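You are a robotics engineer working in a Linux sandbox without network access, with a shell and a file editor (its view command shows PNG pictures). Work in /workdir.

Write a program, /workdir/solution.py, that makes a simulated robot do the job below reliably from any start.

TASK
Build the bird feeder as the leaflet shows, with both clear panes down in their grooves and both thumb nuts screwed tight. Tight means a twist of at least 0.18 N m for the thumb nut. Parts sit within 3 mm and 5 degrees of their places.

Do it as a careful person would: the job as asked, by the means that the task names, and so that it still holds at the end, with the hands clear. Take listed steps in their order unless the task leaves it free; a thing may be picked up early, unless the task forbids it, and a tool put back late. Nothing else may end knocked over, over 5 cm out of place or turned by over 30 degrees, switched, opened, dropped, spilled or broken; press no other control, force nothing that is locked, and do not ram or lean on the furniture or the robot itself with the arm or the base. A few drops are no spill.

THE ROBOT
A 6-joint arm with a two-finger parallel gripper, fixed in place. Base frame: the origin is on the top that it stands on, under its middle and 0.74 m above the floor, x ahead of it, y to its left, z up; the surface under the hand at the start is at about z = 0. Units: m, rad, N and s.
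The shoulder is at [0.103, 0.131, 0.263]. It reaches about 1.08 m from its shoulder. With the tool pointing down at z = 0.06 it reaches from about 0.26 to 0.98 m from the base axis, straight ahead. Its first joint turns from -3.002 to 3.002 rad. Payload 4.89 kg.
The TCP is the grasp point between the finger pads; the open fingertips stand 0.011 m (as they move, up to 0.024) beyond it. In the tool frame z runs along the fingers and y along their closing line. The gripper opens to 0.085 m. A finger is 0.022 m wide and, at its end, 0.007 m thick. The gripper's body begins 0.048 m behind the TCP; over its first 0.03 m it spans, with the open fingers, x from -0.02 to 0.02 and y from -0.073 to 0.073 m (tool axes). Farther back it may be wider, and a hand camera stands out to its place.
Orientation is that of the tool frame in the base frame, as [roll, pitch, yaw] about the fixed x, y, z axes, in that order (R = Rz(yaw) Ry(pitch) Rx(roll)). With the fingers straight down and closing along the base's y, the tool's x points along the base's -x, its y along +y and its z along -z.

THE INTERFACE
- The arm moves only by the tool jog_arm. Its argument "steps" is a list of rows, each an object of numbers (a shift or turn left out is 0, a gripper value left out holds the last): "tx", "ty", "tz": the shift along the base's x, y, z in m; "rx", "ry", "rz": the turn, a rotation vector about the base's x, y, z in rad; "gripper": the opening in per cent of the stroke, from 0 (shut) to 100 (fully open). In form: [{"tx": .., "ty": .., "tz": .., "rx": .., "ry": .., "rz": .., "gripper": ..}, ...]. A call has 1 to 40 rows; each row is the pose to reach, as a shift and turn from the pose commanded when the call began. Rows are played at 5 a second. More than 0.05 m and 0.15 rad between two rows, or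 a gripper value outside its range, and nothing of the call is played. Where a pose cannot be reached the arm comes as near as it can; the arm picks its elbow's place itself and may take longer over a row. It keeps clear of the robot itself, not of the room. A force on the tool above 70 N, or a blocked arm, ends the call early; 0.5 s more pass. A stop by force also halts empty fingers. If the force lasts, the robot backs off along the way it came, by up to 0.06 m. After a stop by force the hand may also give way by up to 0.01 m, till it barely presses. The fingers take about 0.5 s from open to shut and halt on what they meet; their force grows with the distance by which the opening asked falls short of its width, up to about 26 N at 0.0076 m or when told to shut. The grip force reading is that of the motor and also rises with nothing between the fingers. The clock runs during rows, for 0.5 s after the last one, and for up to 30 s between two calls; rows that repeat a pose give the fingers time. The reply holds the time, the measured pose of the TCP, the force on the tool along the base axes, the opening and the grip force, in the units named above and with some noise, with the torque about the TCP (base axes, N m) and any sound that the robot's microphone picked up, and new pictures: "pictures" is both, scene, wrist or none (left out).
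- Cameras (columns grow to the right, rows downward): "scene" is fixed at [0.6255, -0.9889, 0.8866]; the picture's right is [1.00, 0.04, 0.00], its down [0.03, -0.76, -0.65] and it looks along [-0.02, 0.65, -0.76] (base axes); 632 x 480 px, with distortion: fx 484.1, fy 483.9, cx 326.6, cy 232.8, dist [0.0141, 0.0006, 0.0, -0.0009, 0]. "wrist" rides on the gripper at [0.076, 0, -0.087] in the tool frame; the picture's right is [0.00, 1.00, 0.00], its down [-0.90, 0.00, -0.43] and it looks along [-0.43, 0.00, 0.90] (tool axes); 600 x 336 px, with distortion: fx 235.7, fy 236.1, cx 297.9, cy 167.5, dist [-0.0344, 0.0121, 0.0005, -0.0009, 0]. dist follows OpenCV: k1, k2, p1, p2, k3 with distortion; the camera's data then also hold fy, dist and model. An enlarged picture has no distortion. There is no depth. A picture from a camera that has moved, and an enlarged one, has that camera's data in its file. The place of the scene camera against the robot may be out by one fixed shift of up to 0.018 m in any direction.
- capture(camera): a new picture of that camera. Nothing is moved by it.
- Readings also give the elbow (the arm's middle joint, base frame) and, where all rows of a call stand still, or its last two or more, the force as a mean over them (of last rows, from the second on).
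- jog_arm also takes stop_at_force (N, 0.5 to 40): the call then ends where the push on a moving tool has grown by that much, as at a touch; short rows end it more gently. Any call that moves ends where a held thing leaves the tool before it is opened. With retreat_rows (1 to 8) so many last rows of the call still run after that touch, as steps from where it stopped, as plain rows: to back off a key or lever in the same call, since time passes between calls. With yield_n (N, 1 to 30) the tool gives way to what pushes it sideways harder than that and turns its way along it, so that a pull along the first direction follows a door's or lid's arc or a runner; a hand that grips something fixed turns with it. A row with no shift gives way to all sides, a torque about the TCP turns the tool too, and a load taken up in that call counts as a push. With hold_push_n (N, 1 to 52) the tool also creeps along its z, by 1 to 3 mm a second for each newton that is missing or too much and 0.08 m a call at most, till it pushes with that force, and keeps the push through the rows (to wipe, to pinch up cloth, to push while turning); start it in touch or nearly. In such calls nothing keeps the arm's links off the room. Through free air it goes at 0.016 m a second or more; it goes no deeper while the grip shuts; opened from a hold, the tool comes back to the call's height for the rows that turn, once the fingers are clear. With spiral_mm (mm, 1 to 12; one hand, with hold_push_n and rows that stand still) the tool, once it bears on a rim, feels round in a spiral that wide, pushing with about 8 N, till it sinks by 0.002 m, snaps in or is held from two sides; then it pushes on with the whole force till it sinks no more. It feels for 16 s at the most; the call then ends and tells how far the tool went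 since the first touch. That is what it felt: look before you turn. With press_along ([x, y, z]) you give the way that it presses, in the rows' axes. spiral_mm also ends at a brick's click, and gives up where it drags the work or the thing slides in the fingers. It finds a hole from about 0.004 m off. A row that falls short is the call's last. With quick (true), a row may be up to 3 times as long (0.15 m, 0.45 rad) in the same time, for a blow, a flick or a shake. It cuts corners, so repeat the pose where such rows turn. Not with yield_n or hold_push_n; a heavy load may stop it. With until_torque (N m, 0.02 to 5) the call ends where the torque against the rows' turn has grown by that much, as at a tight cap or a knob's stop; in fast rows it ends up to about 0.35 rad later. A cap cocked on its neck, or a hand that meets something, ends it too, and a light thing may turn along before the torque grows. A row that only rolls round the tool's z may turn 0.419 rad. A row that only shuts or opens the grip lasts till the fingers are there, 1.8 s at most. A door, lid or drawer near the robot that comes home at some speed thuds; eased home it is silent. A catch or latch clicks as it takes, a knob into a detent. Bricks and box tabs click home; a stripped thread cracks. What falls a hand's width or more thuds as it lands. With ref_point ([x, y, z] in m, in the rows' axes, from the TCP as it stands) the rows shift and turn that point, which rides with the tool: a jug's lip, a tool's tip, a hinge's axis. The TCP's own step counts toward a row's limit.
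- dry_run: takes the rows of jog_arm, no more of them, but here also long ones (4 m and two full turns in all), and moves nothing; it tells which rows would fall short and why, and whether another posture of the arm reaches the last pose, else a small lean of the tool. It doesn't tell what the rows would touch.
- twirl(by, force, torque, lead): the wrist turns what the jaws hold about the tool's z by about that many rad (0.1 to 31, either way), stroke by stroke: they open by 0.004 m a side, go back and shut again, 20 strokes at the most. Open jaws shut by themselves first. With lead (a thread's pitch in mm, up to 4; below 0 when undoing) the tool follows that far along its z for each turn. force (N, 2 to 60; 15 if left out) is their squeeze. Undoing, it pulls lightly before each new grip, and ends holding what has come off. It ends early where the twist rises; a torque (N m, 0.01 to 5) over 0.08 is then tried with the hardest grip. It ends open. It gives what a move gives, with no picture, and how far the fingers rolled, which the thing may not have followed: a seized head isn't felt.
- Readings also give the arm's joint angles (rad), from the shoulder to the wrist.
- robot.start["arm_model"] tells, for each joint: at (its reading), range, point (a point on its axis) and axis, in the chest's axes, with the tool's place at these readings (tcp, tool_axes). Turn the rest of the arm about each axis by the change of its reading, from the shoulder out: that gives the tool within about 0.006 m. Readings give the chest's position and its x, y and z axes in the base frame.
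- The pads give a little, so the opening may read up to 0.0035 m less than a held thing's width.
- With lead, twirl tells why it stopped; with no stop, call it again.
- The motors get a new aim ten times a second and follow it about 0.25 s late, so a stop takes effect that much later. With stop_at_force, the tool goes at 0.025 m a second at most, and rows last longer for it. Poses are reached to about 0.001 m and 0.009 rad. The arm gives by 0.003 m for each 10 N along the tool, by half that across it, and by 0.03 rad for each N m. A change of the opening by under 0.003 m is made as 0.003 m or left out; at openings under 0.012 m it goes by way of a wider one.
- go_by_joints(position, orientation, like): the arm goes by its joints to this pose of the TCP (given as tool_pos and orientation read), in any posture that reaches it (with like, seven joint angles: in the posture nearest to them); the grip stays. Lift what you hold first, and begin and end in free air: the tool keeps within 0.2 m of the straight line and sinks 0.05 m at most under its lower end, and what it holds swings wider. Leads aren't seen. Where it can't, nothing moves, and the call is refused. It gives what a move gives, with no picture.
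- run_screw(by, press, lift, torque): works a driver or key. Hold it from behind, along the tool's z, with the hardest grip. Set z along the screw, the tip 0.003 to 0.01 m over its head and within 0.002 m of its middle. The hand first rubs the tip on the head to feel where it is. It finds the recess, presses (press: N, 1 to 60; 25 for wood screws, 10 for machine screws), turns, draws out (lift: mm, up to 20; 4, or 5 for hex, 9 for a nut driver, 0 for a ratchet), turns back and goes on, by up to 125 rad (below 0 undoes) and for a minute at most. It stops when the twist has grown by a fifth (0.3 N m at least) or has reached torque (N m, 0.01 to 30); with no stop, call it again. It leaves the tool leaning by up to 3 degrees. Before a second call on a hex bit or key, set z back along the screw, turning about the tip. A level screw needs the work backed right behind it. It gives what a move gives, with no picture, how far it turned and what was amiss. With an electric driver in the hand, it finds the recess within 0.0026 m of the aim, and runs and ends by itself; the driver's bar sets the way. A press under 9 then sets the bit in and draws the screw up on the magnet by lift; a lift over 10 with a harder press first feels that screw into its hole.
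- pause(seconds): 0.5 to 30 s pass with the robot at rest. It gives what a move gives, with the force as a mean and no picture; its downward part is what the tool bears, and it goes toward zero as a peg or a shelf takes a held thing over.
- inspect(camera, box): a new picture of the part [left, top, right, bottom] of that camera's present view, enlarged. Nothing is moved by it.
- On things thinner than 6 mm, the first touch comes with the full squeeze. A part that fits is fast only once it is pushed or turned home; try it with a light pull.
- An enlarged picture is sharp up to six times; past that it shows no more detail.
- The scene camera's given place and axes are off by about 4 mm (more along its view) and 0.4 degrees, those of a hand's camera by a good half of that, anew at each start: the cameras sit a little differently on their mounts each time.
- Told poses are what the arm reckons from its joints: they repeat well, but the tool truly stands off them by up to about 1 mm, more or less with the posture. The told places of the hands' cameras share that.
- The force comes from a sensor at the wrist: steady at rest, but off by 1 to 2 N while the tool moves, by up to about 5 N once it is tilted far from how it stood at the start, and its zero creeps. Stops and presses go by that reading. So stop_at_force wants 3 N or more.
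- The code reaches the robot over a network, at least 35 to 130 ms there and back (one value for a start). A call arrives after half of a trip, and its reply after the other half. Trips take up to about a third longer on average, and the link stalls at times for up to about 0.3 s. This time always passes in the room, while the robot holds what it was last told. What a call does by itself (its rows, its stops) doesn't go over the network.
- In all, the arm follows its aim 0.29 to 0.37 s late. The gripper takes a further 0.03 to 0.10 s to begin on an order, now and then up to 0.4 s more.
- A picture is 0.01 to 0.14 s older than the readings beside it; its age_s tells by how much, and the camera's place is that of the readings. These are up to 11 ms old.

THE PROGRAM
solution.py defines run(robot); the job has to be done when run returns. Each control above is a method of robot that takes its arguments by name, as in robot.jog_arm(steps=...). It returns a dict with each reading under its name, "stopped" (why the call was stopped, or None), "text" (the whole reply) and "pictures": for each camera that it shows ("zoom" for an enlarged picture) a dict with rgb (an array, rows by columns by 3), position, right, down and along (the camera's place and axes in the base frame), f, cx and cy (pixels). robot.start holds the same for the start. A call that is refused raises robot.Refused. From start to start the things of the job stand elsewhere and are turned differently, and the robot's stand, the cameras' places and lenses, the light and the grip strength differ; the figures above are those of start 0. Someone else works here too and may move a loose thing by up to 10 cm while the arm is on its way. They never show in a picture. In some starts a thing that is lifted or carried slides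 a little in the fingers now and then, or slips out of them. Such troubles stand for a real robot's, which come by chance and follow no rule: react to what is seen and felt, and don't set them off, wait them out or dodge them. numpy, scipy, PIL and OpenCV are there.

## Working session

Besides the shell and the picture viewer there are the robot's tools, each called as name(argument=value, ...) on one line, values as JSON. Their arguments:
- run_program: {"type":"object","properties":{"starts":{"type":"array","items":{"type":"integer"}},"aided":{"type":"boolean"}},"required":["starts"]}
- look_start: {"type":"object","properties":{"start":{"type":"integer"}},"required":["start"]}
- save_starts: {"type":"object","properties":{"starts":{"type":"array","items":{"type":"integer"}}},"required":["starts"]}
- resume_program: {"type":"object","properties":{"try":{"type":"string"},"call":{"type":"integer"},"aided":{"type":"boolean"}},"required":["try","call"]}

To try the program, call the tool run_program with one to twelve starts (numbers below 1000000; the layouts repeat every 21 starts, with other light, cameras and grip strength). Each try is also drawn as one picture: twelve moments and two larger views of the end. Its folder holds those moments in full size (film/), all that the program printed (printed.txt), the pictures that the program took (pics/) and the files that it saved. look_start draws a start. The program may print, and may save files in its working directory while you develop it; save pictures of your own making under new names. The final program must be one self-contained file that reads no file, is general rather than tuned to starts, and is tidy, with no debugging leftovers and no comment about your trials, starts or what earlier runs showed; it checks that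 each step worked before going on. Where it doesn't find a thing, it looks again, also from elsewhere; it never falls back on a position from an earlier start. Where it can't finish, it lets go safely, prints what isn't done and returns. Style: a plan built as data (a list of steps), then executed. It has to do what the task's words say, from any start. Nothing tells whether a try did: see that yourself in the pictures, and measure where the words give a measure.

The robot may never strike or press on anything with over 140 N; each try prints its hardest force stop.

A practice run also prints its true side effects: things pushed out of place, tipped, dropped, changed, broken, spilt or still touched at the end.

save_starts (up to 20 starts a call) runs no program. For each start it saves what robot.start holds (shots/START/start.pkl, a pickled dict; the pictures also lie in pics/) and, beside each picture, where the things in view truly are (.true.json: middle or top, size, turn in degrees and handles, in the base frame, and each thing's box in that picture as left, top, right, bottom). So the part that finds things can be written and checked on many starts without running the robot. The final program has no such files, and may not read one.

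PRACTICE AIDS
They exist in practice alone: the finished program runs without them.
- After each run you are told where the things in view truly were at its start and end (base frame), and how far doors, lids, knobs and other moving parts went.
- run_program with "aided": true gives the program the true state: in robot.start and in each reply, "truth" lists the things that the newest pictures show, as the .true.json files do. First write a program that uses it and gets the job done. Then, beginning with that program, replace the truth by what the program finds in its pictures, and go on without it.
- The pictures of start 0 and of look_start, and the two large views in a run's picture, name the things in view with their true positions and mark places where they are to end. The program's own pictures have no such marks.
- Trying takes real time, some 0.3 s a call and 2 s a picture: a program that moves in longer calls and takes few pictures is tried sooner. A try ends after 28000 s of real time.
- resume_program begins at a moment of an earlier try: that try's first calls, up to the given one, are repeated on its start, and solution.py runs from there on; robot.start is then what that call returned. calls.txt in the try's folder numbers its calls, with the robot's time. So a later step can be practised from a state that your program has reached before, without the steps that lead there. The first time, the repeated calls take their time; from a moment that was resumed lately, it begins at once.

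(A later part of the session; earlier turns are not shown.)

```bash
cd /workdir; ls; wc -l src/*.py; cat src/00_head.py src/45_arm.py
```

```text
dev
exp
pics
runs
shots
solution.py
src
src_019
src_029
src_v1
start0
   127 src/00_head.py
   185 src/10_shapes.py
   166 src/20_kit.py
   235 src/30_views.py
   176 src/35_search.py
    93 src/40_body.py
    93 src/45_arm.py
   155 src/50_bench.py
    51 src/55_plan.py
    70 src/60_routes.py
   168 src/65_grips.py
    35 src/67_shifts.py
   320 src/70_survey.py
   374 src/80_build.py
  2248 total
"""Builds the bird feeder of the leaflet with a six-joint arm, a parallel gripper and two cameras."""
import copy
import math
from dataclasses import dataclass
from functools import cache, cached_property
from itertools import chain, islice, product

import cv2
import numpy as np
from scipy import ndimage
from scipy.spatial.transform import Rotation

MM = 0.001
DEG = math.pi / 180
UP = np.array([0.0, 0.0, 1.0])


class Trouble(Exception):
    """A step did not work out; the message says what was seen or felt."""


# ---------------------------------------------------------------- geometry

def unit(v):
    v = np.asarray(v, float)
    return v / np.maximum(np.linalg.norm(v, axis=-1, keepdims=True), 1e-12)


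def rot(vector):
    return cv2.Rodrigues(np.asarray(vector, float))[0]


def rotvec(matrix):
    return Rotation.from_matrix(matrix).as_rotvec()


def pose(position=(0, 0, 0), turn=None):
    T = np.eye(4)
    T[:3, 3] = position
    if turn is not None:
        T[:3, :3] = turn
    return T


def flat(x=0.0, y=0.0, z=0.0, yaw=0.0):
    return pose((x, y, z), rot(UP * yaw))


def inverse(T):
    return pose(-T[:3, :3].T @ T[:3, 3], T[:3, :3].T)


def apply(T, points):
    return np.asarray(points, float) @ T[:3, :3].T + T[:3, 3]


def shifted(T, by):
    return pose(T[:3, 3] + by, T[:3, :3])


def at_height(T, height):
    return shifted(T, UP * (height - T[2, 3]))


def twisted(T, twist):
    """T after a shift and a turn in its own axes."""
    return T @ pose(twist[:3], rot(twist[3:]))


def yaw_of(T):
    return math.atan2(T[1, 0], T[0, 0])


def tilt_of(T):
    return math.acos(np.clip(T[2, 2], -1, 1))


def levelled(T):
    return flat(T[0, 3], T[1, 3], 0, yaw_of(T))


def wrap(angle, period=2 * math.pi):
    return (angle + period / 2) % period - period / 2


def heading(angle):
    return np.array([math.cos(angle), math.sin(angle), 0.0])


def apart(A, B):
    """Distance and angle between two poses."""
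    cosine = (np.sum(A[:3, :3] * B[:3, :3]) - 1) / 2
    return math.dist(A[:3, 3], B[:3, 3]), math.acos(min(max(cosine, -1), 1))


def between(A, B, share):
    turn = rot(rotvec(B[:3, :3] @ A[:3, :3].T) * share)
    return pose(A[:3, 3] + (B[:3, 3] - A[:3, 3]) * share, turn @ A[:3, :3])


def straight(A, B, step=0.045, turn=0.135):
    """Poses from A (left out) to B, at most so far apart."""
    distance, angle = apart(A, B)
    count = max(1, math.ceil(max(distance / step, angle / turn)))
    return [between(A, B, (i + 1) / count) for i in range(count)]


def hand(position, facing, lean=0.0):
    """Tool pose with the fingers down, the camera looking toward `facing`, the fingertips leaning that way."""
    ahead = heading(facing)
    side = np.cross(UP, ahead)
    return pose(position, rot(-side * lean) @ np.column_stack([-ahead, side, -UP]))


def thinned(rows, most):
    return np.asarray(rows)[np.linspace(0, len(rows) - 1, min(most, len(rows))).astype(int)]


def square(radius, step):
    """Level offsets on a grid."""
    ticks = np.arange(-math.ceil(radius / step), math.ceil(radius / step) + 1) * step
    return np.stack([*np.meshgrid(ticks, ticks, indexing="ij"), np.zeros((len(ticks),) * 2)], -1)


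def leeway(x, y, z, roll, pitch, yaw):
    """How far a pose may plausibly be off, given in mm and degrees."""
    return np.array([x * MM, y * MM, z * MM, roll * DEG, pitch * DEG, yaw * DEG])


# ---------------------------------------------------------------- moving and looking

class Arm:
    """Drives the robot and keeps its latest readings."""

    def __init__(self, robot):
        self.robot = robot
        pictures = self.note(robot.start)["pictures"]
        self.mounts = {"wrist": Mount(inverse(self.T) @ told_place(pictures["wrist"])),
                       "scene": Mount(told_place(pictures["scene"]))}
        self.overview = self.view("scene", pictures["scene"])

    def call(self, control, **arguments):
        try:
            return getattr(self.robot, control)(**arguments)
        except self.robot.Refused as refusal:
            raise Trouble(f"{control} was refused: {refusal}") from refusal

    def note(self, reply, aim=None):
        """Takes in a reply. Rows count from the commanded pose, which is tracked through the readings."""
        self.T = pose(reply["tool_pos"], Rotation.from_euler("xyz", reply["orientation"]).as_matrix())
        self.gap, self.stopped = reply["finger_gap"], reply["stopped"]
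        self.force, self.torque = np.array(reply["contact_force"]), np.array(reply["wrist_torque"])
        distance, angle = (0, 0) if aim is None else apart(aim, self.T)
        short, load = distance > 6 * MM or angle > 3 * DEG, np.linalg.norm(self.force)
        if aim is None or self.stopped or short and (load < 7 or "out of reach" in reply["text"]):
            self.aim, self.moves = self.T, 1
        elif apart(aim, self.aim)[0] > 3 * MM and load < 4:
            self.moves += 1
            self.aim = between(aim, self.T, max(1 / self.moves, 0.12))
        else:
            self.aim = aim
        self.stopped = self.stopped or short and "it fell short of its aim"
        return reply

    def rows(self, poses, opening=None):
        names = ("tx", "ty", "tz", "rx", "ry", "rz")
        grip = {} if opening is None else {"gripper": float(np.clip(100 * opening / STROKE, 0, 100))}
        rows, last = [], np.zeros(3)
        for T in poses:
            turn = rotvec(T[:3, :3] @ self.aim[:3, :3].T)
            last = min((turn, turn - 2 * math.pi * unit(turn)), key=lambda way: math.dist(way, last))
            rows.append({**dict(zip(names, map(float, (*T[:3, 3] - self.aim[:3, 3], *last)))), **grip})
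        return rows

    def reaches(self, poses):
        """Whether the robot itself finds the poses in reach."""
        return not self.call("dry_run", steps=self.rows(thinned(poses, 40))).get("would fall short")

    def move(self, *poses, opening=None, step=0.045, **options):
        """Goes through the poses in straight pieces. Returns whether it got there unstopped."""
        path = [T for A, B in zip((self.aim,) + poses, poses) for T in straight(A, B, step)]
        path.append(path[-1])
        while path:
            count = next((i for i, T in enumerate(path) if i == 38 or apart(self.aim, T)[1] > 2.8), len(path))
            part, path = path[:count], path[count:]
            self.note(self.call("jog_arm", steps=self.rows(part, opening), **options), part[-1])
            if self.stopped:
                return False
            path = path and straight(self.aim, path[0]) + path[1:]
        return True

    def grip(self, opening):
        self.note(self.call("jog_arm", steps=self.rows([self.aim] * 2, opening)), self.aim)

    def press(self, push, poses, **options):
        """Keeps up a downward push while going through the poses."""
        self.note(self.call("jog_arm", steps=self.rows(poses), hold_push_n=push, press_along=[0.0, 0.0, -1.0], **options))

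    def view(self, camera, picture):
        screens = hand_shape(round(self.gap / MM)).solids_at(self.T)
        if camera == "wrist":
            return View(picture, self.mounts[camera], self.T, screens[:5])
        return View(picture, self.mounts[camera], np.eye(4), np.concatenate([screens, Posture(self.T).solids()]))

    def look(self, camera="wrist"):
        return self.view(camera, self.call("capture", camera=camera)["pictures"][camera])

    def look_closer(self, points, wide=None):
        """An enlarged view of these points: in the present wide wrist view, or else by the scene camera."""
        camera, wide = ("wrist", wide) if wide else ("scene", self.overview)
        pixels = np.clip(wide.project(points)[0], 0, wide.size)
        half = wide.size / 2 * np.clip((np.ptp(pixels, axis=0) / wide.size).max() * 1.15, 1 / 6, 0.9)
        middle = np.clip((pixels.min(0) + pixels.max(0)) / 2, half, wide.size - half)
        box = [int(v) for v in (*(middle - half), *(middle + half))]
        return self.view(camera, self.call("inspect", camera=camera, box=box)["pictures"]["zoom"])

    def look_twice(self, points):
        """A wide wrist view and an enlarged one of the points."""
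        wide = self.look()
        return [wide, self.look_closer(points, wide)]
```

```bash
cd /workdir; cat src/80_build.py
```

```text
# ---------------------------------------------------------------- building

IN_HAND = leeway(1.2, 0.5, 2, 0.5, 2, 0.5)
SEATED = leeway(2, 2, 2, 2, 2, 2)


def best_fit(fits, doubt=0.3):
    """The best of the fits. The first one is the likeliest, and those turned away from it are doubted."""
    return max(fits, key=lambda found: found.match + 0.06 * (found is fits[0])
               - doubt * min(apart(found.T, fits[0].T)[1] / (25 * DEG), 1))


class Builder(Scout):
    """Takes the parts and puts them in their places."""

    def __init__(self, robot):
        super().__init__(robot)
        self.parts = {}         # step: the part that has been chosen for it
        self.done = set()       # the steps whose parts are in their places
        self.tight = set()      # the nuts that have been screwed tight
        self.tried = []         # poses of the grips that have missed and of the drags that have been made

    # Taking a part

    def untried(self, T):
        return all(distance > 10 * MM or angle > 25 * DEG for distance, angle in (apart(T, U) for U in self.tried))

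    def clear_of(self, part, T, grip, way, margin):
        """The tool at T drawn back along the way until the fingertips are above the part and what stands with it."""
        near = self.bench.group(part.carrier)[0] if part.carrier and part.carrier.kind.holds else [part]
        rise = max(thing.skin[:, 2].max() for thing in near) + margin - apply(T, fingertips(grip.width))[:, 2].min()
        return shifted(T, way * min(rise / way[2], 0.1))

    def over(self, part, transfer):
        return self.clear_of(part, transfer.take(part), transfer.grip, transfer.pick.way, 15 * MM)

    def lift(self, part, transfer):
        """The way from the grip to where the part can go straight up."""
        take = transfer.take(part)
        if transfer.pick.way is UP:
            return [take]
        return [shifted(T, UP * 3 * MM) for T in (take, self.over(part, transfer))]

    def choose(self, part, step):
        """The easiest transfer of a part to its place or else to where it is better to take, and the way to it."""
        for berth in chain([Berth(self.floor, step.settings, step.travel)], stages(self.bench, part)):
            for transfer in islice((t for t in transfers(self.bench, part, berth) if self.untried(t.take(part))), 6):
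                path, lift = self.route(self.over(part, transfer), transfer.pick.opening), self.lift(part, transfer)
                carry = path and next(routes(self.bench, lift[-1], transfer.hover, transfer.grip.width, part,
                                             inverse(transfer.grip.tool)), None)
                if carry and self.arm.reaches([*thinned(path, 14), *lift, *thinned(carry, 23),
                                               shifted(transfer.hover, -UP * (berth.travel + HOVER))]):
                    return transfer, path
        return None

    def approach(self, part, path, opening):
        """Brings the hand over a part and returns whether all is still where it was."""
        before = part.T
        self.travel(path[-1], opening, path)
        gone = self.sight(part)
        if gone:
            if self.has_moved(gone) or gone is part.carrier and self.has_moved(part):
                return False
            self.travel(path[-1], opening)
        return apart(before, part.T)[0] < 5 * MM

    def pick(self, part, transfer):
        arm, grip, lift = self.arm, transfer.grip, self.lift(part, transfer)
        take, over = transfer.take(part), self.over(part, transfer)
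        self.go(over)
        arm.move(take, step=4 * MM, stop_at_force=6)
        trouble = apart(arm.T, take)[0] > 2.5 * MM and f"the fingers met something on their way to the {part.kind.name}"
        if not trouble:
            arm.grip(0.0)
            if not -min(4.5 * MM, grip.width / 2) < arm.gap - grip.width < 2.5 * MM:
                trouble = f"the fingers shut to {arm.gap / MM:.0f} mm instead of on the {part.kind.name}"
                arm.grip(transfer.pick.opening)
        if trouble:
            self.go(over, step=10 * MM)
            self.bench.lose(part)
            self.tried.append(take)
            raise Trouble(trouble)
        local = inverse(arm.T) @ part.T @ transfer.turn
        aside = apply(local, np.multiply(grip.pinch.point, MM))[1]
        part.put(arm.T @ shifted(local, (0, -aside, 0)), arm)
        self.hold = arm.gap
        if len(lift) > 1:
            self.go(*lift, step=8 * MM)

    def drag(self, part):
        """Slides a part with the fingertips to where it may be easier to take. Returns whether there was a way."""
        arm = self.arm
        for H, shift in islice(drags(self.bench, part, self.untried), 8):
            path = self.route(shifted(H, -H[:3, 2] * 0.07))
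            if path and arm.reaches([*thinned(path, 30), H, shifted(H, shift)]):
                if self.approach(part, path, 0.0):
                    self.tried.append(toward(part.place, shift))
                    self.go(shifted(H, UP * 8 * MM), step=10 * MM)
                    if not self.touch(shifted(H, -UP * 22 * MM), step=1.5 * MM, stop_at_force=4):
                        self.go(shifted(arm.aim, -UP * 3.5 * MM))
                        self.touch(shifted(arm.aim, shift), step=4 * MM, stop_at_force=15)
                    part.put(shifted(part.T, (arm.T - H)[:3, 3] * [1, 1, 0]))
                    self.go(shifted(arm.aim, UP * 0.05), step=12 * MM)
                return True
        return False

    # Setting it down

    def measure(self, transfer, touched=False):
        """Fits the berth and the held part in the same views, and returns the tool pose that seats the part."""
        part, arm, berth, shape = self.held, self.arm, transfer.berth, self.held.kind.shape
        target = apply(berth.T @ transfer.seat, shape.skin)
        target[:, 2] = target[:, 2].min() + berth.travel
        points = np.vstack([target, part.skin])
        views = arm.look_twice(points)
        seen = self.refit(berth.carrier, views) if berth.carrier else np.eye(4)
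        views += self.overlook(points, berth.carrier, seen) if berth.carrier else []
        pinch = pose(apply(part.T, np.multiply(transfer.grip.pinch.point, MM)), arm.T[:3, :3])
        others, local, fits = self.bench.solids([part]), inverse(pinch) @ part.T, []
        bite = tip_of(arm.gap) - apply(part.local, shape.skin)[:, 2].min()
        for pitches, enough in (((0,), 0.85 + touched), ((4, -4, 9, -9), 0.75), ((15, -15, 22, -22, 30, -30), 0.7),
                                ((38, -38, 46, -46, 54, -54, 62, -62, 70, -70), 0)):
            for pitch, slide in product(pitches, (0, -5 * MM, *np.arange(5 * MM, min(bite + 2 * MM, HOVER), 5 * MM))):
                T = shifted(pinch @ pose(turn=rot((0, pitch * DEG, 0))) @ local, -UP * slide)
                fits.append(fit(shape, T, views, IN_HAND, 3.5 * MM, others, pinch))
            best = best_fit(fits, 0.22 if touched else 0.32)
            if best.match > enough:
                break
        part.put(best.T, arm)
        goal = part.kind.nearest(seen @ transfer.seat, part.T) @ inverse(part.local)
        if best.match < 0.3 or self.bench.hand_room(goal, arm.gap, (part,)) < -1 * MM:
            raise Trouble(f"the {part.kind.name} sits askew in the fingers")
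        return goal

    def lower(self, goal, travel, push):
        """Lowers the part toward its seat until it bears, slowest where it enters. Returns how far it is short."""
        arm, entry = self.arm, goal[2, 3] + travel
        path, bottom = [arm.aim], goal[2, 3] - (1.5 * MM if travel else 5 * MM)
        for height, step in ((entry + 4 * MM, 4), (entry - 5 * MM, 1.3), (goal[2, 3] + 5 * MM, 5), (bottom, 1.1)):
            if bottom <= height < path[-1][2, 3]:
                path += straight(path[-1], at_height(goal, height), step * MM)
        if not self.touch(*path, stop_at_force=push) and arm.T[2, 3] > goal[2, 3] + 2 * MM:
            # The hand gives way after a stop, so it feels its way down once more.
            self.touch(at_height(goal, max(arm.T[2, 3] - 6 * MM, bottom)), step=0.6 * MM, stop_at_force=push)
        return arm.T[2, 3] - goal[2, 3]

    def dips_in(self, goal, travel):
        """Dips a long part into its guides and tells whether it is free; one end that catches would tip it over."""
        arm, entry = self.arm, goal[2, 3] + travel
        force, torque = arm.force, arm.torque
        free = self.touch(*straight(arm.aim, at_height(goal, entry + 3 * MM), 3 * MM),
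                          *straight(at_height(goal, entry + 3 * MM), at_height(goal, entry - 4.5 * MM), 1 * MM),
                          stop_at_force=5)
        return free and arm.force[2] - force[2] < 2.5 and abs((arm.torque - torque) @ arm.T[:3, 1]) < 0.1

    def feel(self, entering):
        """Works a part loose that bears: round in a spiral at the entry, and with a wriggle farther down."""
        arm, about = self.arm, pose(self.held.place)
        if entering:
            arm.press(12, [arm.aim] * 2, spiral_mm=3)
        else:
            arm.press(10, [about @ flat(yaw=k * DEG) @ inverse(about) @ arm.aim
                           for k in (0, 0.7, 1.4, 2, 1.4, 0.7, 0, -0.7, -1.4, -2, -1.4, -0.7, 0, 0)])
        self.mind_grip()

    def insert(self, transfer):
        """Lowers the held part into its berth, going by sight and then by feel."""
        arm, part, travel, aside = self.arm, self.held, transfer.berth.travel, np.zeros(3)
        long = travel and np.ptp(apply(transfer.seat, part.kind.shape.skin)[:, :2], axis=0).max() > 0.12
        for attempt in range(6):
            goal = shifted(self.measure(transfer), aside)
            self.touch(shifted(goal, UP * (travel + 10 * MM)), step=5 * MM, stop_at_force=8)
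            for push in (6, 10, 14):
                wary = long and attempt < 3 and push == 6
                if (not wary or self.dips_in(goal, travel)) and self.lower(goal, travel, push) < (2 if travel else 8) * MM:
                    return
                before, goal = part.skin, self.measure(transfer, touched=True)
                short, rise = arm.T[2, 3] - goal[2, 3], (part.skin - before)[:, 2]
                if long and np.ptp(rise) > 4 * MM:
                    aside = 0.5 * aside + unit((part.place - before[rise.argmax()]) * [1, 1, 0]) * MM
                    break
                if short < 2 * MM:
                    return
                if short > travel + (-8 if wary else 5) * MM:
                    break
                self.feel(short > travel - 4 * MM)
                if arm.T[2, 3] - goal[2, 3] < 2 * MM:
                    return
                goal = at_height(arm.aim, goal[2, 3])
            self.go(at_height(arm.aim, max(goal[2, 3] + travel, arm.aim[2, 3]) + HOVER), step=10 * MM)
        raise Trouble(f"the {part.kind.name} doesn't go into its place")

    def let_go(self, part, transfer):
        arm, holder = self.arm, transfer.berth.carrier
        part.put(part.T, holder if holder and holder.kind.holds else None)
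        arm.grip(transfer.put.opening)
        self.go(self.clear_of(part, arm.aim, transfer.grip, UP, 20 * MM), step=12 * MM)

    def free_hand(self):
        """Sets down what the hand holds, at a free place if it can get to one."""
        part, arm = self.held, self.arm
        grip = Grip(inverse(part.local), Pinch(apply(inverse(part.local), UP * 0.01) / MM, self.hold / MM, 2))
        for berth in stages(self.bench, part):
            seats = np.concatenate([seat @ turns_of(part.kind, seat) for seat in berth.seats])
            put = stance(self.bench, part.kind, grip, berth.T @ seats, (part,))
            transfer = put and Transfer(grip, np.eye(4), put, berth, seats[put.index], put)
            path = put and self.route(transfer.hover)
            if path:
                self.travel(transfer.hover, path=path)
                self.lower(shifted(transfer.hover, -UP * (berth.travel + HOVER)), berth.travel, 6)
                break
        else:
            self.touch(at_height(arm.aim, 0.0), step=5 * MM, stop_at_force=6)
        self.bench.lose(part)
        arm.grip(arm.gap + 12 * MM)

    # Nuts

    def twirl(self, part):
        """Runs the nut between the fingers down until it is tight."""
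        arm = self.arm
        part.put(part.T)
        for twist in TWISTS:
            arm.note(arm.call("twirl", by=25.0, force=30, torque=twist, lead=PITCH))
            if arm.stopped:
                if "torque" in arm.stopped:
                    self.tight.add(part)
                break

    def tighten(self, part):
        """Takes a nut that stands on its rod from straight above, and screws it down."""
        arm, grip = self.arm, min(grips(NUT), key=lambda grip: grip.cost + grip.tool[2, 2])
        frames = pose(part.place - NUT.shape.middle) @ NUT.likes
        best = stance(self.bench, NUT, grip, frames, (part,))
        if not best:
            raise Trouble("the hand can't stand over the thumb nut")
        take = frames[best.index] @ grip.tool
        self.travel(shifted(take, UP * 30 * MM), best.opening)
        arm.move(take, step=4 * MM, stop_at_force=6)
        self.twirl(part)
        self.go(shifted(arm.aim, UP * 35 * MM), step=12 * MM)

    # Checking

    def judge(self, part, step, views, seen):
        """Fits a part at and above its place on the floor that shows at `seen`. Returns that and its rival's match."""
        shape, others = part.kind.shape, self.bench.solids([part])
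        seat = part.kind.nearest(seen @ step.seat, part.T)
        fits = [fit(shape, T, views, SEATED, 3.5 * MM, others, pose(apply(T, shape.middle)))
                for T in (shifted(seat, UP * rise * MM) for rise in (0, 6, 12))]
        best = best_fit(fits)
        best.colour = likeness(shape, best.T, views, others)[1, 0]
        part.put(self.floor.T @ inverse(seen) @ best.T, part.carrier)
        return best, max([found.match for found in fits if apart(found.T, best.T)[0] > 3 * MM], default=0)

    def shows_from_all_sides(self, part, step):
        views = self.look_at(part.place, part.kind.shape.radius + 0.04, 20 * DEG, (60, 180, -60))
        return sure(self.judge(part, step, views, self.refit(self.floor, views))[0])

    def check(self, part, step):
        """Fits a part that has been let go of at its place, and looks from other sides where that leaves a doubt."""
        views = self.arm.look_twice(part.skin)
        seen = self.refit(self.floor, views)
        best, rival = self.judge(part, step, views + self.overlook(part.skin, self.floor, seen), seen)
        evident = best.match > max(0.7, rival + 0.1) and step.holds(part, self.floor, step.thread * MM)
        if not evident and not self.shows_from_all_sides(part, step):
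            self.bench.lose(part)
        else:
            self.review(views)

    def review(self, views):
        """Takes back the steps whose parts no longer show in their places."""
        parts = {step: self.parts[step] for step in PLAN if step in self.done}
        fits = [fit(part.kind.shape, part.T, views, SEATED / 2, 3 * MM, self.bench.solids([part]), pose(part.place))
                for part in parts.values()]
        for (step, part), found in zip(parts.items(), fits):
            if found.count > 60 and found.match < 0.5:
                if not (self.shows_from_all_sides(part, step) and step.holds(part, self.floor)):
                    self.done.remove(step)
                    self.bench.lose(part)

    def audit(self):
        """Looks the feeder over from two sides."""
        views = self.look_at(self.floor.place, 0.16, sides=(70, -110))
        self.refit(self.floor, views)
        self.review(views)

    # The steps

    def bring(self, part, step, transfer, path):
        """Takes a part and puts it in its place, or down where it is better to take."""
        if self.approach(part, path, transfer.pick.opening):
            self.pick(part, transfer)
            self.travel(transfer.hover)
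            self.insert(transfer)
            arrived = transfer.berth.carrier is self.floor
            if arrived and step.thread and tilt_of(self.arm.T) > 177 * DEG:
                self.twirl(part)
            self.let_go(part, transfer)
            if arrived:
                self.check(part, step)

    def advance(self, step, part):
        """Does the next thing that a part needs on its way to its place."""
        if self.held:
            self.free_hand()
        elif part not in self.bench.things:
            self.find_part(part)
            self.audit()
        elif step.thread and step.holds(part, self.floor, step.thread * MM):
            self.tighten(part)
            self.check(part, step)
        elif choice := self.choose(part, step):
            self.bring(part, step, *choice)
        elif part.carrier or not self.drag(part):
            self.bench.lose(part)
            self.tried.clear()
            raise Trouble(f"no grip reaches the {part.kind.name}")

    def fetch(self, kind):
        """The nearest part of a kind that no step has yet."""
        if all(part in self.parts.values() for part in self.bench.all(kind)):
            self.take_stock(self.look_at(self.floor.place, 0.3) + self.look_farther())
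        free = [part for part in self.bench.all(kind) + self.bench.lost if part.kind is kind
                and part not in self.parts.values()]
        return min(free, key=lambda part: math.dist(part.place, self.floor.place), default=Thing(kind, self.floor.T))

    def do(self, step):
        """Takes a step one move farther, and marks it as done when its part is in place."""
        part = self.parts[step] = self.parts.get(step) or self.fetch(step.kind)
        if not self.seated(step, part):
            self.advance(step, part)
        if self.seated(step, part):
            part.put(part.kind.nearest(self.floor.T @ step.seat, part.T), self.floor)
            self.done.add(step)
            if len(self.done) == len(PLAN):
                self.audit()

    def seated(self, step, part):
        return (part in self.bench.things and not part.carrier and step.holds(part, self.floor)
                and (part in self.tight or not step.thread))

    def build(self):
        """Works on the first step that isn't done until none is left, or one has used up its tries."""
        self.survey()
        tries = dict.fromkeys(PLAN, 30)
        while step := next((step for step in PLAN if step not in self.done), None):
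            if tries[step] <= 0:
                raise Trouble(f"the {step.kind.name} can't be put in its place")
            tries[step] -= 1
            try:
                self.do(step)
            except Trouble as trouble:
                print(f"Trouble with the {step.kind.name}: {trouble}")
                tries[step] -= 1

    def withdraw(self):
        """Leaves the hand empty and well above everything."""
        if self.held:
            self.free_hand()
        self.go(within_reach(at_height(self.arm.aim, max(HIGH, self.arm.aim[2, 3]))), step=20 * MM)


def run(robot):
    builder = Builder(robot)
    for job in (builder.build, builder.withdraw):
        try:
            job()
        except Trouble as trouble:
            print("Stopped:", trouble)
    left = [step.kind.name for step in PLAN if step not in builder.done]
    print("Not done: " + ", ".join(left) if left else "The bird feeder is built.")
```

```bash
cd /workdir; cat src/70_survey.py src/50_bench.py
```

```text
# ---------------------------------------------------------------- getting to know the table

KIT = ((ROOF, 1), (STAND, 1), (PEG_BLOCK, 1), (PERCH_RACK, 1), (DISH, 2), (ROLL, 2), (WEDGE, 1), (NUT, 2), (WASHER, 2))
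# Where the hand looks from, in the feeder floor's frame: x, y, the way it faces, and whether the floor is enlarged.
LOOKOUTS = ((0, -0.09, 90, True), (-0.2, -0.2, 90, False), (0.22, -0.2, 90, False), (-0.07, 0, 0, True),
            (0.2, 0.03, -90, False), (0, 0.06, -90, True), (-0.24, 0, -90, False))
MORE_LOOKOUTS = ((0.3, -0.15, 0), (0.3, 0.1, -30), (0, -0.22, -45), (-0.25, -0.15, -135), (-0.25, 0.12, 135))
HIGH, ALOFT = 0.3, 0.21
FIXED = np.zeros(6)
LYING_FLAT = leeway(10, 10, 0.1, 0.02, 0.02, 3)
AS_SEEN = leeway(3, 3, 0.5, 0.1, 0.1, 2)
IN_HOLDER = leeway(4, 1, 0.3, 1.5, 0.8, 1)


class Scout:
    """Gets the hand about, and keeps the bench true to what the cameras show."""

    def __init__(self, robot):
        self.arm, self.bench = Arm(robot), Bench()
        self.hold = 0.0         # the opening at which the fingers shut on what they hold

    @property
    def floor(self):
        return self.bench.all(FLOOR)[0]

    @property
    def held(self):
        return next(iter(self.bench.load(self.arm)), None)

    def mind_grip(self):
        """Notices when the part has left the fingers, and takes it off the bench until it is found again."""
        part, arm = self.held, self.arm
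        if part and (abs(arm.gap - self.hold) > min(4.5 * MM, self.hold / 2) or "left the tool" in (arm.stopped or "")):
            self.bench.lose(part)
            arm.grip(max(arm.gap, self.hold) + 9 * MM)
            raise Trouble(f"the {part.kind.name} left the fingers")

    def touch(self, *poses, **how):
        """Moves, and returns whether the hand got there unstopped."""
        arrived = self.arm.move(*poses, **how)
        self.mind_grip()
        return arrived

    def go(self, *poses, **how):
        if not self.touch(*poses, **how):
            raise Trouble(f"the arm stopped: {self.arm.stopped}")

    def route(self, goal, opening=0.0, lowest=ALOFT):
        part, gap = self.held, max(self.arm.gap, opening)
        found = routes(self.bench, self.arm.aim, goal, gap, *((part, part.local) if part else (None, None, lowest)))
        return next(filter(self.arm.reaches, found), None)

    def travel(self, goal, opening=None, path=None):
        path = path or self.route(goal, opening or 0.0)
        if not path:
            raise Trouble("no clear way for the arm")
        self.go(*path[1:], opening=opening, step=17 * MM if self.held else 45 * MM)

    def stand(self, poses, lowest=ALOFT):
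        """Brings the open hand to the first of the poses that it can get to."""
        for T in map(within_reach, poses):
            path = self.bench.hand_room(T, STROKE) > 20 * MM and self.route(T, STROKE, lowest)
            if path:
                self.travel(T, STROKE, path)
                return True
        return False

    def look_from(self, position, facing):
        """A wrist view from about that place, or None if the hand can't get there."""
        if self.stand((hand(position, facing + turn * DEG) for turn in (0, 20, -20, 45, -45)), HIGH):
            return self.arm.look()
        return None

    def look_at(self, place, radius, lean=0.0, sides=(0, 120, -120)):
        """Wide and enlarged views of what is round a place, from several sides."""
        views, camera = [], self.arm.mounts["wrist"].told
        for side in sides:
            facings = math.atan2(*(place - PIVOT)[1::-1]) + (side + np.array([0, 25, -25, 45, -45])) * DEG
            poses = [shifted(H, place - apply(H @ camera, (0, 0, distance)))
                     for distance in (0.33, 0.42) for H in (hand((0, 0, 0), facing, lean) for facing in facings)]
            if self.stand(sorted(poses, key=lambda T: not Posture(T))):
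                views += self.arm.look_twice(place + np.array([heading(k * math.pi / 4) for k in range(8)]) * radius)
        return views

    # The first look round

    def find_floor(self):
        """The feeder floor's rough pose, its x pointing away from the robot."""
        here = Posture(self.arm.T).swing
        for swing in (None, 0.7, -0.5, 0, 1.4, -1.2):
            if swing is not None:
                self.look_from(PIVOT * [1, 1, 0] + heading(here + swing) * 0.5 + UP * HIGH, here + swing + 0.3)
            for camera in ("scene", "wrist"):
                view = self.arm.look(camera)
                fits = search(FLOOR.shape, 2, [view], PEDESTAL.shape.solids, view.on_level(view.size / 2, 0)[0], 0.6)
                if fits and fits[0].match > 0.45 and fits[0].colour > 0.8:
                    T = fits[0].T
                    return T if T[:3, 0] @ (T[:3, 3] - PIVOT) > 0 else T @ flat(yaw=math.pi)
        raise Trouble("the feeder floor is nowhere to be seen")

    def settle_wrist_camera(self, F, views, close):
        """Fits the wrist camera's seat so that the feeder floor shows in one place from all sides. Returns that."""
        mount, yaws = self.arm.mounts["wrist"], yaw_of(F) + np.arange(-2, 3) * DEG
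        mount.twist = np.zeros(6)
        shown = [match_near(FLOOR.shape, yaws, [view], NO_SOLIDS, F[:3, 3], 16 * MM).T - F for view in close]
        effects = np.vstack([np.hstack([np.eye(2), -view.told[:2, :3]]) for view in close])
        shifts = np.linalg.lstsq(effects, np.concatenate([T[:2, 3] for T in shown]), rcond=0.05)[0]
        F, mount.twist[:3] = shifted(F, (*shifts[:2], 0)), shifts[2:]
        for reach in (6 * MM, 4 * MM, 2 * MM):
            F = levelled(fit(FLOOR.shape, F, views + close, LYING_FLAT, reach, mount=mount,
                             play=leeway(3, 3, 3, 0.3, 0.3, 0.3)).T)
        return F

    def look_round(self, F):
        """Looks over the table from all sides of the feeder floor. Returns the views, or None if they disagree."""
        views, close = [], []
        for x, y, facing, enlarge in LOOKOUTS:
            view = self.look_from(apply(F, (x, y, HIGH)), yaw_of(F) + facing * DEG)
            if view and enlarge:
                if not close:
                    fits = search(FLOOR.shape, 2, [view], NO_SOLIDS, F[:3, 3], 0.15)
                    F = FLOOR.nearest(fits[0].T, F) if fits else F
                close.append(self.arm.look_closer(apply(F, FLOOR.shape.skin), view))
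            views += [view] if view else []
        F = self.settle_wrist_camera(F, views, close) if close else F
        if len(close) < 2 or min(fit(FLOOR.shape, F, [view], AS_SEEN / 10, 1 * MM).match for view in close) < 0.6:
            return None
        self.bench.add(FLOOR, F)
        return views

    def find_leaflet(self, views, overviews):
        """The leaflet stands along a long side of the feeder floor. The overviews tell its columns apart."""
        F, shape, others, fits = self.floor.T, LEAFLET.shape, self.bench.solids(), []
        for side, x in product((0, math.pi), (0, 0.16, -0.16)):
            near = match_near(shape, yaw_of(F) + side + np.arange(-30, 31, 5) * DEG, views, others,
                              apply(F @ flat(yaw=side), (x, 0.19, 0)), 0.11)
            for T in (near.T @ flat(column * 82 * MM) for column in (0, 1, -1)):
                far = fit(shape, T, overviews, AS_SEEN, 6 * MM, others)
                score = 0.2 * near.match + (far.match if far.count > 200 else near.match)
                fits += [Fit(T, score, far.count)] * self.bench.vacant(shape, T)
        best = max(fits, key=lambda found: found.match, default=None)
        if best and best.match > 0.42:
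            self.bench.add(LEAFLET, best.T)

    def take_stock(self, views):
        """Adds what the views show of the kit, and returns whether that is all of it."""
        for kind, count in KIT:
            if len(self.bench.all(kind)) < count:
                shape, others = filled(kind), self.bench.solids()
                for found in search(shape, kind.turns, views, others, self.floor.place, 0.68, 3 + 3 * count):
                    if sure(found) and len(self.bench.all(kind)) < count and self.bench.vacant(shape, found.T):
                        self.bench.add(kind, found.T)
        return all(len(self.bench.all(kind)) == count for kind, count in KIT)

    def look_farther(self):
        F = self.floor.T
        views = [self.look_from(apply(F, (x, y, HIGH)), yaw_of(F) + facing * DEG) for x, y, facing in MORE_LOOKOUTS]
        return [view for view in views if view]

    def settle_scene_camera(self, views):
        """Fits the scene camera's seat on all that the wrist camera has found, from the likeliest few starts."""
        mount, whole, seats = self.arm.mounts["scene"], Shape(), []
        for thing in self.bench.things[1:]:
            whole.add(thing.kind.shape, thing.T)
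        mount.twist, shifts = np.zeros(6), square(30 * MM, 3 * MM)
        edges = likeness(FLOOR.shape, self.floor.T, views, self.bench.solids([self.floor]),
                         -shifts.reshape(-1, 3) @ mount.told[:3, :3].T)[0].reshape(shifts.shape[:2])
        peaks = edges == ndimage.maximum_filter(edges, 3)
        for shift in shifts[peaks][np.argsort(-edges[peaks])[:2]]:
            mount.twist = np.concatenate([shift, np.zeros(3)])
            for reach in (10 * MM, 5 * MM):
                found = fit(whole, np.eye(4), views, FIXED, reach, PEDESTAL.shape.solids, mount=mount,
                            play=leeway(10, 10, 10, 0.5, 0.5, 0.5))
            seats.append((found.match, mount.twist))
        mount.twist = max(seats, key=lambda seat: seat[0])[1]

    def survey(self):
        self.go(within_reach(at_height(self.arm.aim, max(HIGH, self.arm.aim[2, 3]))))
        views = next(filter(None, (self.look_round(self.find_floor()) for _ in range(3))), None)
        if not views:
            raise Trouble("the views of the feeder floor don't agree")
        overviews = [self.arm.overview, self.arm.look("scene"), self.arm.look_closer(self.floor.skin)]
        self.settle_scene_camera(overviews)
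        self.find_leaflet(views, overviews[:2])
        if not self.take_stock(views) or not self.bench.all(LEAFLET):
            views += self.look_farther()
            if not self.bench.all(LEAFLET):
                self.find_leaflet(views, [self.arm.look("scene")])
            self.take_stock(views)
        self.bench.chart_table()
        self.settle_scene_camera(overviews)

    # Keeping track

    def refit(self, thing, views):
        """Fits the feeder floor or a holder anew, and returns its pose as it shows from here."""
        shape, others = thing.kind.shape, self.bench.solids([thing])
        found = fit(shape, thing.T, views, AS_SEEN, 4 * MM, others)
        if found.count > 60 and found.match < 0.6:
            things, whole = self.bench.group(thing)
            near = match_near(whole, yaw_of(thing.T) + np.arange(-10, 11, 2) * DEG, views[:1],
                              self.bench.solids(things), thing.T[:3, 3], 28 * MM)
            before = thing.T
            thing.put(near.T)
            again = fit(shape, near.T, views, AS_SEEN, 3 * MM, self.bench.solids([thing]))
            found = again if again.match > found.match + 0.15 and again.count > 60 else found
            thing.put(before)
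        thing.put(levelled(found.T))
        return found.T

    def overlook(self, points, thing, T):
        """A list of the scene camera's enlarged view of the points, trued on a thing that shows at T."""
        view = self.arm.look_closer(points)
        view.mount = copy.copy(view.mount)
        things, shape = self.bench.group(thing)
        found = fit(shape, T, [view], FIXED, 3 * MM, self.bench.solids(things), mount=view.mount,
                    play=leeway(0, 0, 0, 0.1, 0.1, 0.02))
        return [view] if found.match > 0.4 else []

    def strayed(self, views):
        """A thing that could be in the way and that the views no longer show in its place, or None."""
        for thing in self.bench.things[1:]:
            if not thing.carrier and thing.kind is not LEAFLET and thing.skin[:, 2].max() > 20 * MM:
                things, shape = self.bench.group(thing)
                others, paint = self.bench.solids(things), apply(thing.T, shape.paint[shape.colour])
                clear = [view for view in views if view.sees(paint, others).mean() > 0.7]
                if clear and likeness(shape, thing.T, clear, others, slack=3 * MM).sum() < 0.5:
                    return thing
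        return None

    def sight(self, part):
        """Refits a part and its holder from here. Returns what turned out to be gone from its place, or None."""
        views, holder, T = self.arm.look_twice(part.skin), part.carrier, part.T
        shape, others = part.kind.shape, self.bench.solids([part])
        if holder:
            things, whole = self.bench.group(holder)
            found = max((match_near(whole, [yaw_of(holder.T)], views[:1], self.bench.solids(things), holder.T[:3, 3],
                                    radius) for radius in (0, 12 * MM)), key=lambda found: found.score)
            if not sure(found):
                return holder
            holder.put(found.T)
            foot = flat(*part.place[:2], part.skin[:, 2].min(), yaw_of(holder.T))
            found = fit(shape, part.T, views, IN_HOLDER, 4 * MM, self.bench.solids([part]), foot)
        else:
            offsets = square(12 * MM, 2 * MM).reshape(-1, 3)
            shift = offsets[likeness(shape, T, views, others, offsets).sum(0).argmax()]
            found = fit(shape, shifted(T, shift), views, AS_SEEN, 4 * MM, others, pose(part.place + shift))
            found.colour = likeness(shape, found.T, views, others)[1, 0]
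        if not (found.match > 0.35 if holder else sure(found)):
            return part
        part.put(found.T, holder)
        return self.strayed([views[0], self.arm.look("scene")])

    def find_holder(self, thing):
        """Searches for a holder, or the feeder floor, that is no longer where it was."""
        things, shape = self.bench.group(thing)
        place, views = thing.T[:3, 3], []
        for side, radius in ((0, 0.14), (100, 0.14), (-100, 0.3), (180, 0.7)):
            views += self.look_at(place + UP * 0.06, 0.2, sides=(side,))
            for found in search(shape, thing.kind.turns, views[::2], self.bench.solids(things), place, radius):
                if sure(found) and self.bench.vacant(shape, found.T, things):
                    thing.put(found.T)
                    return
        raise Trouble(f"the {thing.kind.name} is nowhere to be seen")

    def nests(self, part):
        """For each place that would guide the part, the poses in which it might stick there."""
        kind, places = part.kind, [(holder.T @ T, 20 * MM) for holder, T in self.bench.vacancies(part)]
        places += [(self.floor.T @ step.seat, step.travel + step.thread * MM) for step in PLAN if step.kind is kind
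                   and not any(step.holds(other, self.floor) for other in self.bench.all(kind))]
        yaws = np.arange(0, 360, 4) * DEG if kind is GABLE else [0.0]
        return [np.array([shifted(T @ flat(yaw=yaw), UP * z) for yaw in yaws for z in np.arange(0, travel, 2 * MM)])
                for T, travel in places]

    def make_out(self, part, views, centre, radius):
        """The best fit of a part that lies anyhow around the centre."""
        tumble, others, shape = Tumble(part.kind, views, self.bench.things), self.bench.solids(), part.kind.shape

        def best_of(poses):
            fits = [fit(shape, T, views, ANYHOW, 4 * MM, others, pose(apply(T, shape.middle))) for T in poses]
            for found in fits:
                found.colour = likeness(shape, found.T, views, others)[1, 0]
            return max(fits, key=lambda found: found.score * (found.count > 40))

        nested = [poses[tumble.scores(poses, 2 * MM).argmax()] for poses in self.nests(part)]
        best = best_of(nested + tumble.candidates(centre, radius))
        for again in range(4):
            if best.match < 0.78:
                around = apply(best.T, shape.middle) if again % 2 else centre
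                best = best_of([best.T] + tumble.candidates(around, 0.05))
        return best_of(best.T @ part.kind.lookalikes)

    def find_part(self, part):
        """Searches for a part that has fallen or has been moved, first near where it was, then all over."""
        self.bench.lose(part)
        kind, centre, views, fits = part.kind, part.place * [1, 1, 0] + UP * 0.02, [], []
        for radius, lean, sides in ((0.14, 0, (0, 120, -120)), (0.3, 30, (180, 60, -60)), (0.7, 0, ())):
            views += self.look_at(centre, min(radius, 0.2), lean * DEG, sides) if sides else self.look_farther()
            found = self.make_out(part, views + [self.arm.look("scene")], centre, radius)
            place = apply(found.T, kind.shape.middle)
            if found.match > 0.3 and (math.dist(place, centre) > 0.09 or not plain(found)):
                close = self.look_at(place, kind.shape.radius + 0.03, lean * DEG, (30, 150, -90))
                found = self.make_out(part, close, place, 0.05) if close else found
            fits.append(found)
            if plain(found):
                break
        best = max(filter(sure, fits), key=lambda found: found.match, default=None)
        if not best:
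            raise Trouble(f"the {kind.name} is nowhere to be seen")
        self.bench.regain(part, best.T)

    def has_moved(self, thing):
        """Searches for a thing anew, and tells whether it really is elsewhere."""
        before = thing.T
        (self.find_part if thing.kind.pinches else self.find_holder)(thing)
        thing.put(thing.kind.nearest(thing.T, before), thing.carrier)
        distance, angle = apart(before, thing.T)
        return distance > 5 * MM or angle > 5 * DEG


# ---------------------------------------------------------------- what stands where

@dataclass(eq=False)
class Thing:
    kind: Kind
    local: np.ndarray           # its pose on its carrier
    carrier: "Thing" = None     # the holder or the feeder floor that it moves with; None on the table

    @property
    def T(self):
        return self.carrier.T @ self.local if self.carrier else self.local

    @property
    def place(self):
        return apply(self.T, self.kind.shape.middle)

    @property
    def skin(self):
        return apply(self.T, self.kind.shape.skin)

    @property
    def solids(self):
        return self.kind.shape.solids_at(self.T)

    def put(self, T, carrier=None):
        self.local, self.carrier = inverse(carrier.T) @ T if carrier else T, carrier


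def turns_of(kind, T):
    """The kind's like turns; those of a round part at T start where its y is level."""
    return kind.likes if kind.turns else flat(yaw=math.atan2(T[2, 1], T[2, 0])) @ kind.likes


def filled(kind):
    """The shape of a kind together with what it holds."""
    shape = Shape((kind.holds[0][0] if kind.holds else kind).shape.colour).add(kind.shape, np.eye(4))
    for part, T in kind.holds:
        shape.add(part.shape, T)
    return shape


class Bench:
    """All that has been found on the table."""

    def __init__(self):
        self.pedestal = Thing(PEDESTAL, np.eye(4))
        self.things = [self.pedestal]
        self.lost = []          # parts that are not where they were last seen
        self.table = None       # outward normal and offset of each side of the stretch that is known to be table
        self.walls = []         # those of its sides along which a wall may stand

    def add(self, kind, T):
        thing = Thing(kind, T)
        self.things += [thing] + [Thing(part, local, thing) for part, local in kind.holds]
        return thing

    def lose(self, part):
        part.put(part.T)
        self.things = self.but([part])
        self.lost += [part] * (part not in self.lost)

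    def regain(self, part, T):
        """Puts a lost part back: in a holder's free place, squarely on the table, or just as it was seen."""
        kind, middle = part.kind, pose(apply(T, part.kind.shape.middle))
        nests = [holder for holder, U in self.vacancies(part)
                 if math.dist(apply(holder.T @ U, kind.shape.middle), middle[:3, 3]) < 8 * MM]
        for rest, like in product(kind.rests, turns_of(kind, T)):
            up = (T @ like)[:3, :3] @ rest[2, :3]
            U = middle @ pose(turn=rot(np.cross(up, UP))) @ inverse(middle) @ T @ like
            if up[2] > math.cos(5 * DEG) and abs(U[2, 3] - rest[2, 3]) < 2 * MM:
                T = at_height(U, rest[2, 3])
                break
        part.put(T, next(iter(nests), None))
        self.lost.remove(part)
        self.things.append(part)

    def all(self, kind):
        return [thing for thing in self.things if thing.kind is kind]

    def load(self, carrier):
        return [thing for thing in self.things if thing.carrier is carrier]

    def but(self, without):
        return [thing for thing in self.things if thing not in without]

    def solids(self, without=()):
        return np.concatenate([thing.solids for thing in self.but(without)])

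    def group(self, thing):
        """A thing on the table together with what it carries, and their joint shape."""
        things = [thing] + self.load(thing)
        shape = Shape((things[-1] if thing.kind.holds else thing).kind.shape.colour)
        for member in things:
            shape.add(member.kind.shape, inverse(thing.T) @ member.T)
        if shape.colour == "glass":
            shape.colour = thing.kind.shape.colour
        return things, shape

    def vacancies(self, part):
        """The holders and their places for such a part that no other part takes up."""
        return [(holder, T) for holder in self.things for kind, T in holder.kind.holds if kind is part.kind
                and all(math.dist(apply(holder.T @ T, kind.shape.middle)[:2], other.place[:2]) > 15 * MM
                        for other in self.load(holder) if other is not part)]

    def chart_table(self):
        """The table is a rectangle under all things. The leaflet stands about square to it, its back to the wall."""
        yaws = [yaw_of(leaflet.T) + (side + doubt) * DEG
                for leaflet in self.all(LEAFLET) for side in (90, 180, 270, 0) for doubt in (-9, 0, 9)]
        normals = np.array([heading(yaw) for yaw in yaws or np.arange(36) * 10 * DEG])
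        points = np.vstack([thing.skin for thing in self.things[1:]])
        self.table = np.column_stack([normals, np.max(points @ normals.T, 0)])
        self.walls = self.table[:3] + [0, 0, 0, 20 * MM] if yaws else []

    def inland(self, points):
        """How far the points are within the stretch that is known to be table."""
        return np.min(self.table[:, 3] - points @ self.table[:, :3].T, -1)

    def vacant(self, shape, T, without=()):
        """Whether the shape at T keeps off the places of the things that stand on the table."""
        own = shape.footprint(T)
        others = [t.kind.shape.footprint(t.T) for t in self.things[1:] if not t.carrier and t not in without]
        return all(cv2.intersectConvexConvex(own, other)[0] < 0.2 * min(map(cv2.contourArea, (own, other)))
                   for other in others)

    def room(self, points, radii=0.0, without=(), far=0.03):
        """How far balls around the points keep from the walls and from everything on the table, up to `far`."""
        radii = np.broadcast_to(radii, len(points))
        far = min([far] + [wall[3] - np.max(points @ wall[:3] + radii) for wall in self.walls])
        low, high = points.min(0) - radii.max(), points.max(0) + radii.max()
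        for thing in self.but(without):
            shape, T = thing.kind.shape, thing.T
            middle = apply(T, shape.middle)
            if math.dist(middle, np.clip(middle, low, high)) < shape.radius + far:
                local = (points - T[:3, 3]) @ T[:3, :3]
                outside = np.maximum(shape.bounds[0] - local, local - shape.bounds[1]).max(1)
                near = outside - radii < far
                if near.any():
                    gaps = np.maximum(distances(local[near], shape.solids), outside[near])
                    far = min(far, np.min(gaps - radii[near]))
        return far

    def hand_room(self, T, gap, without=()):
        """The room around hand and arm; the fingertips may come closer to what lies under them."""
        stance = Posture(T)
        if not stance:
            return -1.0
        skin = hand_shape(round(gap / MM)).skin
        points = apply(T, skin) + np.outer(skin[:, 2] > 5 * MM, UP) * 5 * MM
        room = self.room(points, 0.0, without, min(points[:, 2].min(), 0.03))
        if room <= 0:
            return room
        centres, radii = stance.balls()
        return self.room(centres, radii, (self.pedestal, *without), min(room, np.min(centres[:, 2] - radii)))
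```

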